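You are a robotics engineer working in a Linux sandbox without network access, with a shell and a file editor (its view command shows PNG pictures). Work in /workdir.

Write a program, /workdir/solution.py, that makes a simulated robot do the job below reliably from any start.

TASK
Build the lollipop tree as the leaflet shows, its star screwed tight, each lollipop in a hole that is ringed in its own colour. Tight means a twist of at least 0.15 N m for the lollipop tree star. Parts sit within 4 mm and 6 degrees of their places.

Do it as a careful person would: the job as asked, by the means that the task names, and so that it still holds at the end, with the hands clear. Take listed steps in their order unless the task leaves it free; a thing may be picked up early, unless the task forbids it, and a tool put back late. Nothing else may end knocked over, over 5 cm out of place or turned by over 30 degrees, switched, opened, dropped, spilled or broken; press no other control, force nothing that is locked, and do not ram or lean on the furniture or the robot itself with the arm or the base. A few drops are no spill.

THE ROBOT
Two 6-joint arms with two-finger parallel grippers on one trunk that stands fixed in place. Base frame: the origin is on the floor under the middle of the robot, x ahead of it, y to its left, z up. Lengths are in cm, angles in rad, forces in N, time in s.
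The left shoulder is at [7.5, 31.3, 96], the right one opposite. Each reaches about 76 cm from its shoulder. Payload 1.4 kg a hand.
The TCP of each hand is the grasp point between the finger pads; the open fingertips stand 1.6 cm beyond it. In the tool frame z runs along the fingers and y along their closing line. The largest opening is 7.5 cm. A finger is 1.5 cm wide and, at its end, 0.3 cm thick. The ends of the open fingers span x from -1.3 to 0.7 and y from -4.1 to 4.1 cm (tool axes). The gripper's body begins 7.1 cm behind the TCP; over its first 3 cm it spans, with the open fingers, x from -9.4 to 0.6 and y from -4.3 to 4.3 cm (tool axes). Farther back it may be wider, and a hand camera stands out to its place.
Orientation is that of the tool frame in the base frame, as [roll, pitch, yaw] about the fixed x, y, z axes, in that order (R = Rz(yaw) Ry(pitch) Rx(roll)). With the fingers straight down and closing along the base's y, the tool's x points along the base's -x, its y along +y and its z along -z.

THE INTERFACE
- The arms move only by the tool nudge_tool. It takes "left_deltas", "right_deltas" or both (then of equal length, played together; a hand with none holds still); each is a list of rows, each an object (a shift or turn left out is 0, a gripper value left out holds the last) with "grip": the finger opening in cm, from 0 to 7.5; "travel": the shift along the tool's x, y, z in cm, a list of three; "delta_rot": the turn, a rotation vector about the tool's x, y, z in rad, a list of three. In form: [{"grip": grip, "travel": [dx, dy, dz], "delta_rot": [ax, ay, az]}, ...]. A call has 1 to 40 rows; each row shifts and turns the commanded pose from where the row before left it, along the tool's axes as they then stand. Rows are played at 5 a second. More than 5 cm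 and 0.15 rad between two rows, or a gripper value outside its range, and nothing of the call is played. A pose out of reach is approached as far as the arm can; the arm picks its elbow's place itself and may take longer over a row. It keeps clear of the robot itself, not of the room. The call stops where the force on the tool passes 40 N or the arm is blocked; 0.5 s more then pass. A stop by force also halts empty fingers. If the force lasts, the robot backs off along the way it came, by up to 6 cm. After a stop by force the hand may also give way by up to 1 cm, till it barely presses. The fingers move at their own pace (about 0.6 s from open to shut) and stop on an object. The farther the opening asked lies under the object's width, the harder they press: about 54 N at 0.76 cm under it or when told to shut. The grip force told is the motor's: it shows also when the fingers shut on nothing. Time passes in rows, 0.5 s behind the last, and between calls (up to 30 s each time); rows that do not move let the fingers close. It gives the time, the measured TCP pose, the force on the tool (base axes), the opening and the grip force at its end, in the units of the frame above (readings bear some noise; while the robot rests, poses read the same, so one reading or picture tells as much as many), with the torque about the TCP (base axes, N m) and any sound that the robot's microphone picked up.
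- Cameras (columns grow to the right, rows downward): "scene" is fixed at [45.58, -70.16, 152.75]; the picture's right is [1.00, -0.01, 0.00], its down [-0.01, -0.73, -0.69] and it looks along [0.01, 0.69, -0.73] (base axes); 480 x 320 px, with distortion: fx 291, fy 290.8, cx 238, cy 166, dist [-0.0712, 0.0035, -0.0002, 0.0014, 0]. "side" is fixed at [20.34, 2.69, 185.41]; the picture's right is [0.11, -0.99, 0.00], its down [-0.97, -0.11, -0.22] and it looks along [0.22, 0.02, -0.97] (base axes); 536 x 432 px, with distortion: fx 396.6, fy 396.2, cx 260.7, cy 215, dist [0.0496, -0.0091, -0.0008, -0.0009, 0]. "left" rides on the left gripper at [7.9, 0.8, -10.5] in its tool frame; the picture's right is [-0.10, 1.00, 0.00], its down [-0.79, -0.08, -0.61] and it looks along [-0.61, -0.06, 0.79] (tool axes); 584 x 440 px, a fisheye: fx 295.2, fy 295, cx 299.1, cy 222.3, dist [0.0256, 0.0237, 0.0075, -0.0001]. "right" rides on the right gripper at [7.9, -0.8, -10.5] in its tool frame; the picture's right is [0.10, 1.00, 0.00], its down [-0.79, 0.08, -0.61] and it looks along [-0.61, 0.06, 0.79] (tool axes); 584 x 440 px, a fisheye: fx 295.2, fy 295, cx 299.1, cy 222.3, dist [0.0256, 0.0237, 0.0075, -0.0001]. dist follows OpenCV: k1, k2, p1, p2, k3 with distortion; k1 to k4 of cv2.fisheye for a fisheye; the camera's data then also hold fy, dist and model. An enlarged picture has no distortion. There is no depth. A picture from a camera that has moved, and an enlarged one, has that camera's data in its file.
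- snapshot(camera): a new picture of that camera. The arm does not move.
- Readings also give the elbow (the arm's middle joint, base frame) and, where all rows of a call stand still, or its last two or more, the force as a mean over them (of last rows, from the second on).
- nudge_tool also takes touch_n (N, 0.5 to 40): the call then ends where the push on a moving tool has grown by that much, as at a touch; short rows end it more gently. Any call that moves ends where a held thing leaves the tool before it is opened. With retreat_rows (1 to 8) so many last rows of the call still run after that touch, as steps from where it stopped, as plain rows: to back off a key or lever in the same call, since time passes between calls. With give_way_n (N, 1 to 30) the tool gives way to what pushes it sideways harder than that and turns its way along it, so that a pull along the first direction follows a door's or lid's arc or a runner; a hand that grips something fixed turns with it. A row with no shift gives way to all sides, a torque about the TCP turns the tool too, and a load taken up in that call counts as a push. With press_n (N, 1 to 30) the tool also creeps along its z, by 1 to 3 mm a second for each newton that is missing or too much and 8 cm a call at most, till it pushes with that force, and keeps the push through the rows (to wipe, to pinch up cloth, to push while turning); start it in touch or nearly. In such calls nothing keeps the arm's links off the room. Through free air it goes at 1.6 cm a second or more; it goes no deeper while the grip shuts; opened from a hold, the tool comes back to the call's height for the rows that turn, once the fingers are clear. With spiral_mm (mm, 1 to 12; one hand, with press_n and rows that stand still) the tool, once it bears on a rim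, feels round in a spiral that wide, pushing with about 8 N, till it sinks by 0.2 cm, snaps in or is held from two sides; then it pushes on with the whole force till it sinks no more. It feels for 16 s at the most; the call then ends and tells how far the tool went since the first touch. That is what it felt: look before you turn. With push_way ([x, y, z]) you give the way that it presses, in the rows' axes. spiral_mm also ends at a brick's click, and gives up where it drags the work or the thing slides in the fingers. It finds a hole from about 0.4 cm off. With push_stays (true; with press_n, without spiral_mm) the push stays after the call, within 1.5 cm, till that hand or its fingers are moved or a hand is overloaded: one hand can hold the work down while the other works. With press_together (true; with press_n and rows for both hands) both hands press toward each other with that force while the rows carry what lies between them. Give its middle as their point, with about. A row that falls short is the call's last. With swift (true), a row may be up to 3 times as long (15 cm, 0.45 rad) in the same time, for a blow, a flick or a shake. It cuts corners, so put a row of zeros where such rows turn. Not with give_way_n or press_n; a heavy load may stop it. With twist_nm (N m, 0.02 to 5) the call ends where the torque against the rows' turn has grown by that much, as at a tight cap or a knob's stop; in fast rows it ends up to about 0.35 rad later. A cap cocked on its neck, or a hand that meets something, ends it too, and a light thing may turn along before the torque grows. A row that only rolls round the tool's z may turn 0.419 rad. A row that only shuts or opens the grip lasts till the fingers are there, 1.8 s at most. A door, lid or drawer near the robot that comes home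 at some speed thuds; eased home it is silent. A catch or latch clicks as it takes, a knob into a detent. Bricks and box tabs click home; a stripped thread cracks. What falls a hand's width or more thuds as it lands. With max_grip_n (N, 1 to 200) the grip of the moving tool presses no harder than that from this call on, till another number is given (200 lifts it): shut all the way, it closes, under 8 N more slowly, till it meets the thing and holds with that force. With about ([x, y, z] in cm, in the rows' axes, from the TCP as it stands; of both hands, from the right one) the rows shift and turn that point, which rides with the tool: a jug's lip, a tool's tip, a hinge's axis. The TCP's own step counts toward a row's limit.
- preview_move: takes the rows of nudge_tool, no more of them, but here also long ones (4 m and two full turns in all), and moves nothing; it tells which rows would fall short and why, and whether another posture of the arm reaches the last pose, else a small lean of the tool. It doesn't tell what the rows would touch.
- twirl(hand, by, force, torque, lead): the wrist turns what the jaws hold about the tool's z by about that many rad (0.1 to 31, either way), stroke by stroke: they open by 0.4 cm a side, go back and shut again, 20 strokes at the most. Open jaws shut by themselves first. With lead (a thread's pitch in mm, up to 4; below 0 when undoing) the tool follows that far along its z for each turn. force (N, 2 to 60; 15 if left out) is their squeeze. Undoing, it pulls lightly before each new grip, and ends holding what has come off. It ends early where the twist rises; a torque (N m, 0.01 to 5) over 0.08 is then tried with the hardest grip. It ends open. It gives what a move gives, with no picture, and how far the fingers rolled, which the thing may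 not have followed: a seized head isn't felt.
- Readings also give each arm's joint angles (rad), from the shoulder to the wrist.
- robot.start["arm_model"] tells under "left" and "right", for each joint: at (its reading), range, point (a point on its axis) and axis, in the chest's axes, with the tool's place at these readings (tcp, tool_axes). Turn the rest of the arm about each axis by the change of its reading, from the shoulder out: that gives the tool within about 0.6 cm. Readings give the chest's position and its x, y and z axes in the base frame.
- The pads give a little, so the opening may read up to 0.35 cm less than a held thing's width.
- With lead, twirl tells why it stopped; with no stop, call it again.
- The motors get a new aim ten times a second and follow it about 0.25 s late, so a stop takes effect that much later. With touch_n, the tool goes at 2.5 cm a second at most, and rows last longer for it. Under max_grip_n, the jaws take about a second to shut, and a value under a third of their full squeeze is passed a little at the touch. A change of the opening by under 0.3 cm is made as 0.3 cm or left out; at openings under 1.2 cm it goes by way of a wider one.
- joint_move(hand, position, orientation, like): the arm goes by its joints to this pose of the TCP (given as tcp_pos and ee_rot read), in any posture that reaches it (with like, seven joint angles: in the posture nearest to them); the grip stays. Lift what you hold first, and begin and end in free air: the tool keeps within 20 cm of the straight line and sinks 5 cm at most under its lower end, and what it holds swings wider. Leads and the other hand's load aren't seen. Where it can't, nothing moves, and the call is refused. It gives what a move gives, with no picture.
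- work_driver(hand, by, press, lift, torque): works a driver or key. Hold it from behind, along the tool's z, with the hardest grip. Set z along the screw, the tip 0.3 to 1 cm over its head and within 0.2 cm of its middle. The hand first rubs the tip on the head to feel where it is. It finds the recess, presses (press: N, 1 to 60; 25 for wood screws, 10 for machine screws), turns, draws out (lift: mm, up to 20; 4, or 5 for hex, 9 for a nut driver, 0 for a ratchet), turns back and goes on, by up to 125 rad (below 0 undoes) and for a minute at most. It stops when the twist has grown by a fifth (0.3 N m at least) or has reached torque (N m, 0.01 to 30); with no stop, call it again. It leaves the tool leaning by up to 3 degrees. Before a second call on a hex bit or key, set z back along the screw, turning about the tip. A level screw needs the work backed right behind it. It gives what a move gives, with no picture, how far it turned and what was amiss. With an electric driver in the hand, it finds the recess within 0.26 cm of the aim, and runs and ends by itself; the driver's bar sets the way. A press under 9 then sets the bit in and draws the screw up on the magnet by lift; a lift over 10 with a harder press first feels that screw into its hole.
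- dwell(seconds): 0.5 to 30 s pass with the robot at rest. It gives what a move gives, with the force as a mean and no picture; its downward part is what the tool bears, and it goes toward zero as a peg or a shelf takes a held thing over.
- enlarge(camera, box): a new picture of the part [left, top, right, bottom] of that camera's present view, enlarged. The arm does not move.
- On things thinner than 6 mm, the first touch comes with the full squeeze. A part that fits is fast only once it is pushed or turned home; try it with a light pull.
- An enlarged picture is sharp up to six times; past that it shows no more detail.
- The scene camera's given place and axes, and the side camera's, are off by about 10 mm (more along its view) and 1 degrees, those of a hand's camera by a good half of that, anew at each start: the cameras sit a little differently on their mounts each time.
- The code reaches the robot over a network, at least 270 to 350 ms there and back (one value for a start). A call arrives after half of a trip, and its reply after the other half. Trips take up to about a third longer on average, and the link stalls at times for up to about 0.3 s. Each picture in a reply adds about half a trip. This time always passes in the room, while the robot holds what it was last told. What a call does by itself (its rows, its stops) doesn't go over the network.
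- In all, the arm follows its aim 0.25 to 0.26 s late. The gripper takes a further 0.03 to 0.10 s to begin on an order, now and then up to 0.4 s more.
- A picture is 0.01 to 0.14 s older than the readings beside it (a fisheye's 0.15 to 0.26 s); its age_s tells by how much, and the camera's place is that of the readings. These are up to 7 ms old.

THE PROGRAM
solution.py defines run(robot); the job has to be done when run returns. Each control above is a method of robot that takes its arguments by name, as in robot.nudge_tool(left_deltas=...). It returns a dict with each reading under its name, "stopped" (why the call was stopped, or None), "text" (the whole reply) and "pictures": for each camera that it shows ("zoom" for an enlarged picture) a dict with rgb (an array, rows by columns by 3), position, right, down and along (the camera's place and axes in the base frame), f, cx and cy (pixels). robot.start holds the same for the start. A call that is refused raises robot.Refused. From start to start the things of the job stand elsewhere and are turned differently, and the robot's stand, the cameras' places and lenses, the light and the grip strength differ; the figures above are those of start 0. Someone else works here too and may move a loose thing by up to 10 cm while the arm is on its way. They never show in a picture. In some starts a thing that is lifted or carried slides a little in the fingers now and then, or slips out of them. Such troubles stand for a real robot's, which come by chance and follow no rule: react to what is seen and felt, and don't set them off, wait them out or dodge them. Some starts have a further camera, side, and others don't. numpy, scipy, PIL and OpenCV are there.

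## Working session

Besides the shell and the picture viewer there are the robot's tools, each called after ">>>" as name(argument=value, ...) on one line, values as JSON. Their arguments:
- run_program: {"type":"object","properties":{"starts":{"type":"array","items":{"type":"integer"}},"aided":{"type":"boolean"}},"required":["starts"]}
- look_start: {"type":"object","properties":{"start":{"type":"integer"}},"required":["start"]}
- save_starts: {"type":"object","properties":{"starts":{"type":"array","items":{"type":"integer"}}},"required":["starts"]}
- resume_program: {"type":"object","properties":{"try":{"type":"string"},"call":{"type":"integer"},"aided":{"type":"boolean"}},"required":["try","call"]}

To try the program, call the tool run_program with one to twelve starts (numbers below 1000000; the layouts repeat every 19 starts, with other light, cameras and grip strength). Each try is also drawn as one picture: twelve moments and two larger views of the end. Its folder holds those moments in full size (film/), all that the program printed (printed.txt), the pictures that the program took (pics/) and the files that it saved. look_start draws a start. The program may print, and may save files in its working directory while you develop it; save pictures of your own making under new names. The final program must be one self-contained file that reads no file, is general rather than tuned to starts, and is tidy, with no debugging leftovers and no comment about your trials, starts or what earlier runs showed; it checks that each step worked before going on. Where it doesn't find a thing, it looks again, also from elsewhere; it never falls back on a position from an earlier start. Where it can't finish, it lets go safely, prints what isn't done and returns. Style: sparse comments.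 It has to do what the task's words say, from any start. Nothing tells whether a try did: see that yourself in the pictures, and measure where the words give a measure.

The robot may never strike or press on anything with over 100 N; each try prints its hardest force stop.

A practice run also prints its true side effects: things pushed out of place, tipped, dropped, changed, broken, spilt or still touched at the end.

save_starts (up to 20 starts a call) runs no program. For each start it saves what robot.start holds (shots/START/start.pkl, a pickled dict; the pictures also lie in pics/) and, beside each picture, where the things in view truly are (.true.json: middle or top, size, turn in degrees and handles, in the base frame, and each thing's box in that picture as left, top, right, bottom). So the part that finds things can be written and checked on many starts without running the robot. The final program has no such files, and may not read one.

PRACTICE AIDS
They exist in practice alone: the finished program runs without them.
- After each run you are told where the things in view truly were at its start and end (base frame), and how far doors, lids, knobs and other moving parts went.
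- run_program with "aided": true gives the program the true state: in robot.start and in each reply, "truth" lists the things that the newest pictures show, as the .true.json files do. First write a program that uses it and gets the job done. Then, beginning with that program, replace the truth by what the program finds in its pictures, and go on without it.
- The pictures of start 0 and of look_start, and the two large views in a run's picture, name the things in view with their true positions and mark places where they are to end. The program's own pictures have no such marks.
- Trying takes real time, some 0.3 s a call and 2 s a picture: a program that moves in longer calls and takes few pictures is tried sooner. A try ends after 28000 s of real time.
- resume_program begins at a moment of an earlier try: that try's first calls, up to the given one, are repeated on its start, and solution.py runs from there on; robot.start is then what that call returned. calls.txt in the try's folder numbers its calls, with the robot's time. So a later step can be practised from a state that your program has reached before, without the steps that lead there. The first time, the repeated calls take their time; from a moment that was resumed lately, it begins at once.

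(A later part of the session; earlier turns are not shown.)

```bash
cd /workdir; ls; ls dev; cat dev/e2.py
```

```text
R0.pkl
R1.pkl
a.png
b.png
balls0.pkl
balls1.pkl
build.sh
cal
conv.py
dev
dev_ctx4
dev_ctx6
dev_ctx7
ed.py
ev2.py
kin.py
land.pkl
lg.sh
lib.py
lol.pkl
m0.png
m1.png
mkst.py
mont.py
mt.py
o0.txt
o1.txt
o2.txt
pics
res.pkl
rings.pkl
runs
sh.py
shots
slide.pkl
sm.sh
solution.py
st
start0
sv
t.py
t1.py
t10.py
t11.py
t12.py
t13.py
t14.py
t15.py
t16.py
t17.py
t18.py
t19.py
t2.py
t20.py
t21.py
t22.py
t3.py
t4.py
t5.py
t6.py
t7.py
t8.py
t9.py
tl.py
dbg.py
e1.py
e2.py
e3.py
e4.py
e5.py
e6.py
e7.py
e8.py
e9.py
p1.py
p2.py
p2a.py
p2b.py
p2c.py
p3.py
p4.py
p5.py
p6.py
p7.py
p8.py
p8a.py
p8b.py
p9.py
x0.py
x1.py


def run(robot):
    t=REVIVE('/workdir/runs/049_start9/at1313.pkl',robot,Job)
    pinks=t.slots[-4:]
    for rnd in range(2):
        for s in pinks: t.attempt(t.set_again,s.thing,s.mouth)
        for s in pinks:
            s.thing.failures=[]
            for n in range(4):
                if np.abs(t.lean(s.thing,s.mouth)).max()<=.42 or not t.attempt(t.push,s.thing,s.mouth): break
            LOG('RESULT',s.mouth,t.lean(s.thing,s.mouth),n)
        LOG('TRUTH',[(x['centre'][:2],x['tilt']) for x in t.arms[0].robot.truth if 'pink' in x['name'] or 'tier' in x['name']])
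```

```bash
cd /workdir; cat dev/p8b.py; cat dev/p9.py; cat dev/e9.py; cat dev/dbg.py
```

```text
# ---------------------------------------------------------------- the lollipops

LEANING, ASKEW = 0.07, 0.3
DEPTH = {False: 1.6, True: 1.48}


def pushers():
    """Ways to push a ball along z: their bother, the hand's opening, and the tool's poses around the ball's middle."""
    def around(point, way, rolls):
        return turn(Z, rolls) @ inv(frame(point, way, np.cross(Y, way) + 1e-3 * X))

    for edge, way in ([0, 0, 1.6], Z), ([0.6, 0, 1.6], unit([1, 0, 1.5])), ([0.6, 0, 1.6], unit([1.5, 0, 1])), ([0.62, 0, 0.9], X):
        yield 0, 1.7, around(edge + 1.05 * way, way, np.add.outer([0, PI], [-0.35, -0.17, 0, 0.17, 0.35]).ravel())
        yield 4, 0, around(edge + BALL * way, way, np.arange(36) * PI / 18)
    for side, width, slope in itertools.product((1, -1), (3.5, 4.6), (0, 0.3, 0.55)):
        yield 3 + 4 * slope, width, turn(Y, -slope) @ around([-0.2, side * (BALL - width / 2), 0.9], side * Y, np.arange(36) * PI / 18)


class Planter(Turner):
    """A loose stick tilts least when it leans along or across the rim of the tree; between these ways it topples farther."""

    def standing(self, thing, mouth, view=None, arm=None):
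        """The frame of a hole and a lollipop's pose in it, as a view or an arm's camera shows them; or None."""
        upper = mouth[2] > 0
        view = view or self.tree_view(arm, thing, mouth, upper, 13)
        tree, certain = self.tree_in(view, mouth, upper, 2)
        hole = frame(at(tree @ radial(mouth)), axis(self.base), axis(tree @ radial(mouth), 0))
        guesses = np.array([at(inv(hole) @ thing.T) * [1, 1, 0]] if thing.holder else [0 * Z, *circle(4, 0.7)])
        doubt = 0.2 if thing.holder else 0.5
        T, quality = locate([view], thing, hole @ pose(guesses + (TIP - DEPTH[upper]) * Z), [doubt, doubt, 0.03] + [1e-3] * 3, pose())
        ball = at(inv(hole) @ T)
        LOG('   ball', ball, 'from', at(inv(hole) @ thing.T), 'q', quality); SHOT(view, 'ball', (thing.pieces, T), (self.marks(upper), tree))  #D
        if certain > 0.2 and quality > 0.42 and norm(ball[:2]) < 1.3:
            return hole, frame(ball, ball + 0.9 * Z)
        return None

    def release(self, joint, mouth):
        """Lets go of a lollipop so that it leans squarely in its hole, and measures how it stands."""
        arm, thing, upper = joint.arm, joint.thing, mouth[2] > 0
        if seen := self.standing(thing, mouth, arm=arm):
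            thing.T = seen[0] @ seen[1]
            arm.hold = inv(thing.T) @ arm.T
            joint.face(seen[0])
        sides = circle(4, 1.3 if upper else 1, 0, upper * PI / 4) @ (inv(joint.mouth) @ joint.hole)[:3, :3].T
        bottom, tilts, spares = -DEPTH[upper] * Z, LEANING * np.cross(Z, sides), (1.6, 1.2, 0.8)
        tools = np.array([joint.tool(bottom, tilt) for tilt in tilts])
        cost = np.array([self.trial(arm, tools, [(0 * Z, back, arm.width + spare) for back in (0, 1.5, 3, 5)], [thing], 0.2) - spare for spare in spares])
        cost += np.array([0, 6, 6, 0] if upper else [0, 0.6, 0.4, 0.6]) + self.random.uniform(0, 0.5, 4)
        n, k = np.unravel_index(cost.argmin(), cost.shape)
        joint.trace([bottom + 0.1 * Z] * 2 + [bottom + 0.08 * sides[k] + (0.05 if upper else 0.15) * joint.down] * 2, tilts[k])
        LOG('   release', k, spares[n], cost[n], 'closing', axis(inv(joint.hole) @ arm.T, 1), 'ball', at(inv(joint.hole) @ thing.T), 'axis', np.degrees(axis(inv(joint.hole) @ thing.T)[:2]))  #D
        self.let_go(arm, spares[n])
        seen = self.standing(thing, mouth, arm=arm)
        if not seen and not self.spot(arm, thing, [], 2):
            raise Lost(thing)
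        thing.T = self.base @ radial(mouth) @ (seen[1] if seen else pose((TIP - SUNK['lollipop']) * Z))
        LOG('   LEAN', thing.name, seen and at(seen[1]), 'truth', TRUTH(arm.robot, thing), arm.robot.clock)  #D

    def askew(self, thing, mouth):
        return np.abs(at(inv(self.base @ radial(mouth)) @ thing.T)[:2]).min() > ASKEW

    def set_again(self, thing, mouth):
        """Takes hold of a lollipop in its hole and lets it go anew."""
        before, thing.failures = at(thing.T), []
        self.pick(thing, dict.fromkeys(self.arms, np.array([g.finish for g in GRASPS['lollipop']])))
        arm = thing.holder
        self.release(Joint(arm, pose(at(thing.T) - before) @ self.base @ radial(mouth)), mouth)

    def best_push(self, thing, hole, stroke):
        """Cost, arm, opening and the tool's pose for touching a lollipop's ball to push it by a stroke in its hole's frame."""
        options, way = [], hole[:3, :3] @ unit(stroke)
        for arm, (bother, width, poses) in itertools.product(self.arms, pushers()):
            if width != 1.7 and np.abs(stroke[:2]).min() > 0.3:
                continue
            T = frame(at(thing.T), way, Z) @ poses
            cost = np.maximum(self.trial(arm, T, [(-0.4 * way, back, width) for back in (0, 1.5, 3, 5)], []),
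                              self.trial(arm, T, [(norm(stroke) * way, back, width + (width == 1.7)) for back in (0, 2)], [thing]))
            cost += bother + sum(8 * np.exp(-(norm(T - F).sum(-1) / 2) ** 2) for F in thing.failures) + 6 * (width == 1.7) * axis(T, 1)[:, 2] ** 2
            alive = cost < NEVER
            if alive.any():
                E = T[alive] @ arm.eye
                marks = carry(hole, [*circle(4, 1.0), 6 * Z])
                shown = arm.lens.sample(unhidden(arm.lens), arm.lens.pixel(carry(inv(E), marks))).mean(1)
                rays = unit(at(thing.T) - at(E))
                cost[alive] += 8 * (1 - shown) + 6 * self.blindness(at(E), marks, thing) + 3 * (rays @ way) ** 2 + 6 * (1 + rays[:, 2]) ** 2
                cost[alive] += 0.2 * np.abs(arm.ik(T[alive]) - arm.q).max(1)
                options.append((cost.min(), arm, width, T[cost.argmin()]))
        return min(options, key=lambda option: option[0], default=(NEVER, None, None, None))

    def push(self, thing, mouth, low=0.16):
        """Pushes a standing lollipop's ball from the side on which it leans to just past the middle."""
        hole, lean = self.base @ radial(mouth), self.lean(thing, mouth)
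        full = np.abs(lean) > 0.42
        options = []
        for axes in {tuple(full), tuple(full * X), tuple(full * Y)} - {(0, 0, 0)}:
            goal = np.where(axes, -low, np.where(full, 0.65, low)) * np.sign(lean)
            cost, *rest = self.best_push(thing, hole, (goal - lean) * axes)
            options.append((cost - 4 * sum(axes), *rest, goal, unit(-np.sign(lean) * axes)))
        cost, arm, width, T, goal, way = min(options, key=lambda option: option[0])
        ahead = hole[:3, :3] @ way
        LOG('push', mouth, 'from', lean, 'to', goal, cost, arm and (arm.name, width, axis(T), ahead @ T[:3, :3]), self.arms[0].robot.clock)  #D
        if cost > 15:
            raise Trouble(f'the {thing.name} cannot be pushed')
        self.park(self.other(arm))
        thing.failures.append(T)
        self.go(arm, arm.ik(pose(-0.4 * ahead) @ T @ pose(-4 * Z)), width)
        touch, seen = carry(inv(T), [at(thing.T)])[0], self.gauge(arm, thing, mouth)
        if not seen or norm(self.lean(thing, mouth) - lean) > 0.35:
            return
        hole, lean = seen[0], self.lean(thing, mouth)
        T = pose(carry(hole, [goal + at(seen[1]) * Z])[0] - carry(T, [touch])[0]) @ T
        start = pose(((lean - goal) @ way - 0.4) * ahead) @ T
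        arm.slide(arm.bias @ start, 4)
        arm.slide(arm.settle(start, touch, 0.12, 2) @ pose(-0.45 * ahead) @ T, 0.8)
        for k in range(6):
            left = goal - self.lean(thing, mouth) if self.gauge(arm, thing, mouth) else 0 * Z
            LOG('   pushed', self.lean(thing, mouth), 'hand', carry(inv(hole) @ arm.T, [touch])[0], TRUTH(arm.robot, thing))  #D
            if left @ way < 0.06:
                break
            aside = np.clip(left - (left @ way) * way, -0.2, 0.2) * (width == 1.7 and left @ way > 0.25)
            arm.slide(pose(hole[:3, :3] @ (0.7 * aside + min(0.65 * left @ way, 0.25) * way)) @ arm.fk(arm.aim), 0.3)
        if width == 1.7:
            arm.grip(2.7)
            self.gauge(arm, thing, mouth); LOG('   opened', self.lean(thing, mouth), TRUTH(arm.robot, thing))  #D
        arm.slide(pose(-0.5 * ahead) @ arm.fk(arm.aim))
        arm.back_off(4)
        self.gauge(arm, thing, mouth)
        thing.failures.pop()
        LOG('   PUSHED', self.lean(thing, mouth), TRUTH(arm.robot, thing), arm.robot.clock)  #D

    def lean(self, thing, mouth):
        return at(inv(self.base @ radial(mouth)) @ thing.T) * [1, 1, 0]

    def gauge(self, arm, thing, mouth):
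        seen = self.standing(thing, mouth, arm=arm)
        if seen:
            thing.T = self.base @ radial(mouth) @ seen[1]
        return seen


# ---------------------------------------------------------------- the job

class Slot:
    """A place on the tree: what belongs there, its mouth in the base's frame, and the thing that fills it."""

    def __init__(self, label, mouth):
        self.label, self.mouth, self.thing = label, mouth, None
        self.kind = 'lollipop' if label in SWEETS else label
        self.home = radial(mouth) @ pose(-(SUNK[self.kind] + ENTRY[self.kind]) * Z)


class Job(Planter):
    def __init__(self, robot):
        super().__init__(robot)
        self.refused, self.slots, self.last_seen, self.tight = robot.Refused, [], {}, False

    def build(self):
        self.survey()
        self.assemble()

    def assemble(self):
        core = [Slot('trunk', 0 * Z), Slot('tier', SHAFT * Z), Slot('bead', ROD * Z), Slot('star', ROD * Z)]
        lower = sorted(map(Slot, self.ring_colours, BASE_HOLES), key=lambda slot: -slot.mouth[0])
        upper = sorted([Slot('pink', hole + BODY * Z) for hole in TIER_HOLES], key=lambda slot: -slot.mouth[0])
        self.slots = core + lower + upper
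        for _ in range(4):
            self.tight = all(map(self.fill, core)) and self.attempt(self.tighten, core[-1].thing)
            if self.tight:
                break
            self.attempt(self.refind_base)
            self.attempt(self.inspect, core)
        else:
            return
        self.attempt(self.refind_base)
        for group in lower, lower + upper:
            for _ in range(4):
                self.plant(group)
                self.attempt(self.inspect, group)
                if not self.undone(group):
                    break
                for slot in group:
                    self.straighten(slot)

    def attempt(self, step, *details):
        """Runs a step; where it fails, deals with the trouble and gives False."""
        try:
            step(*details)
            return True
        except (Trouble, self.refused) as trouble:
            LOG('TROUBLE', repr(trouble))  #D
            with contextlib.suppress(Trouble, self.refused):
                self.recover(trouble)
            return False

    def recover(self, trouble):
        for arm in self.arms:
            if arm.load and arm.load.placed:
                self.let_go(arm, 1.2)
        if isinstance(trouble, Lost):
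            self.forget(trouble.thing)
        elif isinstance(trouble, Shifted):
            self.refind_base()

    def forget(self, thing):
        arm = thing.holder
        if arm and arm.width > EMPTY:
            with contextlib.suppress(Lost):
                self.set_aside(arm)
        if thing.holder:
            arm.load, thing.holder = None, None
        self.last_seen[thing.label] = thing.middle, thing.failures
        self.things.remove(thing)
        for slot in self.slots:
            if slot.thing is thing:
                slot.thing = None

    def plant(self, slots):
        """Fills the open slots, first those whose lollipops are easy to pick."""
        for limit in 18, NEVER:
            for k, slot in enumerate(slots):
                # A hole at the back is hard to get at between filled ones.
                hinders = any(not s.thing and s.mouth[0] > 4 and norm(s.mouth - slot.mouth) < 6 for s in slots[:k])
                if not slot.thing and (limit == NEVER or not hinders) and self.fill(slot, limit) and not slot.mouth[2]:
                    self.straighten(slot)

    def undone(self, slots):
        return [slot for slot in slots if not slot.thing or slot.kind == 'lollipop' and self.askew(slot.thing, slot.mouth)]

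    def straighten(self, slot):
        for _ in range(4):
            if slot.thing and self.askew(slot.thing, slot.mouth):
                self.attempt(self.set_again, slot.thing, slot.mouth)
                SAVE(f'at{CALLS[0]}', (self,))  #D

    def fill(self, slot, limit=NEVER):
        """Fills a slot, unless picking a thing for it costs more than the limit."""
        for _ in range(6):
            if slot.thing or self.attempt(self.supply, slot, limit):
                break
        self.empty_hands()
        LOG('FILLED' if slot.thing else 'OPEN', slot.label, slot.mouth, self.arms[0].robot.clock); SAVE(f'at{CALLS[0]}', (self,))  #D
        return bool(slot.thing)

    def supply(self, slot, limit):
        place = self.base @ slot.home
        held = [arm.load for arm in self.arms if arm.load and arm.load.label == slot.label]
        loose = held or self.loose(slot.label)
        if not loose or slot.thing:
            return
        outlook = self.outlook(loose[0], [place])
        costs = [0 if t.holder else self.best_pick(t, outlook)[0] for t in loose]
        if min(costs) < min(limit + min(cost.min() for cost in outlook.values()), NEVER):
            thing = loose[np.argmin(costs)]
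            self.mount(thing, slot, self.bring(thing, place, outlook))

    def mount(self, thing, slot, T):
        arm = thing.holder
        joint = self.seat(arm, slot.mouth, T)
        slot.thing, thing.placed = thing, True
        if thing.kind == 'star':
            self.start_thread(arm)
        elif thing.kind == 'lollipop':
            self.release(joint, slot.mouth)
        else:
            self.leave(joint)
            thing.T = self.base @ slot.home

    def empty_hands(self):
        for arm in self.arms * 3:
            if arm.load:
                self.attempt(self.set_aside, arm)

    def loose(self, label):
        """The things with this label that are still to be placed; missing ones are looked for."""
        known = lambda: [t for t in self.things if t.label == label]
        middle, failures = self.last_seen.pop(label, (None, []))
        areas = [(pose([*middle[:2], self.floor + 2]), 10, 4)] if middle is not None else []
        sides = sorted((-1, 1), key=lambda side: -side * (middle[1] if areas else 1))
        areas += [(self.mat @ pose([3, 24 * side, 2]), 22, 8) for side in sides]
        views = []
        for centre, half, count in areas:
            if len(known()) >= WANTED[label]:
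                break
            arm = self.arms[int(centre[1, 3] < self.base[1, 3])]
            self.park(self.other(arm))
            self.cover(arm, level_grid(centre, (-min(half, 18), min(half, 18) + 1), (-half, half + 1), 2.5).reshape(-1, 3), count, views)
            for thing in self.find(label, list(views)):
                LOG('   found', thing.name, at(thing.T), axis(thing.T))  #D
                if len(known()) < WANTED[label] and all(norm(thing.middle - t.middle) > 2 for t in known()):
                    thing.failures = failures
                    self.admit(thing)
        return [t for t in known() if not t.placed]

    def admit(self, thing):
        """Takes note of a thing that has been found, be it in its slot or loose."""
        for slot in self.slots:
            home = self.base @ slot.home
            if not slot.thing and slot.label == thing.label and norm(thing.middle - at(home) - MIDDLE[thing.kind] * Z) < 1.4:
                slot.thing, thing.placed = thing, True
                thing.T = thing.T if thing.kind == 'star' else home
        if thing.placed or all(solid.distance(thing.middle) > 0.6 for t in self.things if t.placed for solid in solids_of(t)):
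            self.things.append(thing)

    def refind_base(self):
        """Finds the base anew from its rings; what is on it moves along."""
        views = []
        for arm in self.arms:
            self.park(self.other(arm))
            self.cover(arm, carry(self.base, BASE_HOLES), 2, views, 32)
        marks = [(view.on_level(px, self.base[2, 3]), hole) for view in views for px, hue, _ in ring_marks(view, 31) if view.ray(px)[2] < -0.4
                 for hole, colour in zip(BASE_HOLES, self.ring_colours) if hue[colour] < min(hue.values()) + 0.1]
        if len(marks) < 12:
            raise Trouble('the base is not in sight')
        points, holes = map(np.array, zip(*marks))
        turns = pose(R=self.base[:3, :3]) @ turn(Z, np.arange(-1.55, 1.55, 0.03))
        middles = points - carry(turns, holes)
        votes = np.array([np.maximum(0.8 - cdist(m, m), 0).sum(1) for m in middles])
        k, n = np.unravel_index(votes.argmax(), votes.shape)
        base, count = fit_rings(views, pose(middles[k, n]) @ turns[k], BASE_HOLES, [1, 1, 0.05, 0.002, 0.002, 0.1], (1.0, 0.6, 0.4))
        LOG('   base', at(inv(self.base) @ base), np.degrees(rotvec(inv(self.base) @ base)), count)  #D
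        if count < 6:
            raise Trouble('the base is not in sight')
        for thing in self.things:
            if thing.placed:
                thing.T = base @ inv(self.base) @ thing.T
        self.base = base

    def inspect(self, slots):
        """Looks the lollipops over: measures how they lean and opens the slots of those that are gone."""
        views, filled = [], [slot for slot in slots if slot.thing]
        for arm in self.arms * 2:
            unseen = [slot.thing.middle for slot in filled if len(slot.thing.showing(views)) < 2]
            if unseen:
                self.park(self.other(arm))
                self.cover(arm, np.array(unseen), 2, views)
        for slot in filled:
            if len(slot.thing.showing(views)) < 2:
                LOG('GONE', slot.label, slot.mouth)  #D
                self.forget(slot.thing)
                continue
            seen = [self.standing(slot.thing, slot.mouth, view) for view in slot.thing.showing(views)[:3] if slot.kind == 'lollipop']
            if any(seen):
                ball = np.median([at(s[1]) for s in seen if s], 0)
                slot.thing.T = self.base @ radial(slot.mouth) @ frame(ball, ball + 0.9 * Z)
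                LOG('   SEEN', slot.label, slot.mouth, ball, 'truth', TRUTH(self.arms[0].robot, slot.thing))  #D

    def withdraw(self):
        self.empty_hands()
        for arm in self.arms * 2:
            self.attempt(self.park, arm)
        faults = [f'{slot.label} ({"askew" if slot.thing else "missing"})' for slot in self.undone(self.slots)] if self.slots else ['the whole tree']
        faults += ['star (not tight)'] * (not self.tight)
        print('Not done: ' + ', '.join(faults) if faults else 'The lollipop tree is built.')


def run(robot):
    robot = Spy(robot)  #D
    job = Job(robot)
    try:
        job.build()
    except (Trouble, robot.Refused) as trouble:
        print('Stopped:', trouble)
    job.withdraw()
import pickle, time, os, io, types
np.set_printoptions(precision=2, suppress=True, linewidth=170)
CALLS = [0]
OFF = os.environ.get('OFF')
def LOG(*a):
    a = [round(float(x), 2) if isinstance(x, (float, np.floating)) else x for x in a]
    if OFF: print(*a)
    else:
        with open('log.txt', 'a') as f: print(CALLS[0], *a, file=f)
_G = globals()
class _P(pickle.Pickler):
    def persistent_id(self, o):
        if type(o).__name__ in ('Robot', 'Spy'): return 'robot'
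        if isinstance(o, type) and _G.get(o.__name__) is o and o.__module__ == __name__: return 'class:' + o.__name__
        if isinstance(o, dict) and 'smooth' in o: return 'cache'
class _U(pickle.Unpickler):
    robot = None
    def find_class(self, m, n):
        return Exception if n == 'Refused' else super().find_class(m, n)
    def persistent_load(self, k):
        return self.robot if k == 'robot' else {} if k == 'cache' else _G.get(k[6:], _G['Job'])
def SAVE(name, obj):
    if OFF: return
    with open(name + '.pkl', 'wb') as f: _P(f).dump(obj)
def LOAD(path, robot=None):
    u = _U(open(path, 'rb')); u.robot = robot
    return u.load()
class Spy:
    def __init__(self, robot):
        self.r = robot; self.start = robot.start; self.Refused = robot.Refused; self.truth = robot.start.get('truth'); self.clock = 0
    def __getattr__(self, name):
        def call(**kw):
            CALLS[0] += 1
            r = getattr(self.r, name)(**kw)
            if r.get('truth'): self.truth = r['truth']
            self.clock = r.get('clock', self.clock); self.last = r
            for k in r:
                if 'sound' in k or 'heard' in k: LOG('   SOUND', k, r[k])
            return r
        return call
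KEEP = 1
def SHOT(v, tag, *shapes):
    if OFF: return
    im = v.rgb.copy(); os.makedirs('dbg', exist_ok=True)
    if KEEP: SAVE(f'dbg/{CALLS[0]:04d}_{tag}', (v, shapes))
    for pieces, T in shapes:
        p, n, px, w = edges(v, pieces, T, .1)
        for a, b in zip(v.project(carry(T, p)), w):
            cv2.circle(im, tuple(int(round(c)) for c in a), 1, (0, 255, 0) if b > .25 else (255, 0, 0), -1)
    cv2.putText(im, f'{CALLS[0]} {tag}', (5, 30), 0, 1, (255, 255, 0), 2)
    os.makedirs('dbg', exist_ok=True); cv2.imwrite(f'dbg/{CALLS[0]:04d}_{tag}.jpg', im[..., ::-1])
def REVIVE(path, robot, cls):
    robot = Spy(robot); t, *rest = LOAD(path, robot); t.__class__ = cls
    for a in t.arms: a.robot = robot; a.read(robot.start); a.__dict__.setdefault('idle_twist', [.1])
    for x in t.things: x.failures = []; x.label = x.colour if x.kind == 'lollipop' else x.kind; x.pieces = Thing(x.kind, x.T, x.colour if x.kind == 'lollipop' else None).pieces
    level = t.arms[0].shoulder[2]; t.stand = [block((-30, -44, level - 16), (17.7, 44, level - 6)), block((-12, -7, level - 6), (6, 7, level + 90))]
    t.refused = robot.Refused; t.__dict__.setdefault('slots', []); t.__dict__.setdefault('last_seen', {}); t.tight = True
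    for a in t.arms: a.rest = np.array([0.35 * a.side, -0.3, 1.8, 1.22, 0, 0])
    return t
def TRUTH(robot, thing):
    L = [x for x in robot.truth or [] if thing.name.split()[0] in x['name']]
    x = min(L, key=lambda x: norm(at(thing.T) - x['centre'])) if L else None
    return x and (x['centre'], x['tilt'], x['yaw'])
```

>>> resume_program(try="049_start9", call=1313, aided=true)

```text
start 9: the program ran to its end; ended at 2840 s after 435 calls; force stops 0; side effects: none; picture: runs/052_start9/film.png
truly, at the start (base frame, cm): lollipop tree trunk middle [23.0, 20.5, 82.0], turned 106.0 degrees; lollipop tree upper tier middle [34.0, 33.2, 76.4], turned 164.0 degrees; lollipop tree bead middle [33.0, -16.0, 76.2], turned -90.0 degrees; red ball lollipop middle [45.0, 46.7, 75.3], turned 171.0 degrees; orange ball lollipop middle [51.6, -22.4, 79.3], turned -90.0 degrees; green ball lollipop middle [43.7, -37.5, 76.2], turned 87.0 degrees; blue ball lollipop middle [38.7, 21.4, 76.2], turned 9.0 degrees; purple ball lollipop middle [49.4, -39.3, 75.3], turned 1.0 degrees; red ball lollipop middle [54.7, 21.1, 76.2], turned 17.0 degrees; orange ball lollipop middle [44.4, 26.4, 79.3], turned -90.0 degrees; green ball lollipop middle [54.7, -37.2, 75.3], turned 82.0 degrees; blue ball lollipop middle [51.6, 26.4, 79.3], turned -90.0 degrees; purple ball lollipop middle [44.6, 32.6, 79.3], turned -90.0 degrees; pink ball lollipop middle [44.6, -16.5, 79.3], turned -90.0 degrees; pink ball lollipop middle [54.4, 60.8, 74.9], turned 175.0 degrees; pink ball lollipop middle [51.4, -16.4, 79.3], turned -90.0 degrees
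truly, at the end (base frame, cm): lollipop tree trunk middle [43.5, 2.0, 83.6], turned 91.0 degrees; lollipop tree upper tier middle [43.5, 2.0, 86.5], turned 89.0 degrees; lollipop tree bead middle [43.6, 2.0, 89.4], turned -75.0 degrees; red ball lollipop middle [51.9, 1.5, 80.0], turned 21.0 degrees; orange ball lollipop middle [51.1, -3.2, 80.0], turned -55.0 degrees; green ball lollipop middle [40.6, 10.6, 80.0], turned -116.0 degrees; blue ball lollipop middle [40.7, -6.7, 80.0], turned 92.0 degrees; purple ball lollipop middle [36.2, -3.4, 80.0], turned 115.0 degrees; red ball lollipop middle [34.4, 1.7, 80.0], turned 78.0 degrees; orange ball lollipop middle [36.2, 7.5, 80.0], turned -127.0 degrees; green ball lollipop middle [46.2, -6.8, 80.0], turned -144.0 degrees; blue ball lollipop middle [46.2, 10.7, 80.0], turned -98.0 degrees; purple ball lollipop middle [51.0, 7.3, 80.0], turned -123.0 degrees; pink ball lollipop middle [46.8, 5.0, 89.7], turned -113.0 degrees; pink ball lollipop middle [40.0, -1.2, 89.7], turned 21.0 degrees; pink ball lollipop middle [46.5, -1.0, 89.7], turned -68.0 degrees
```

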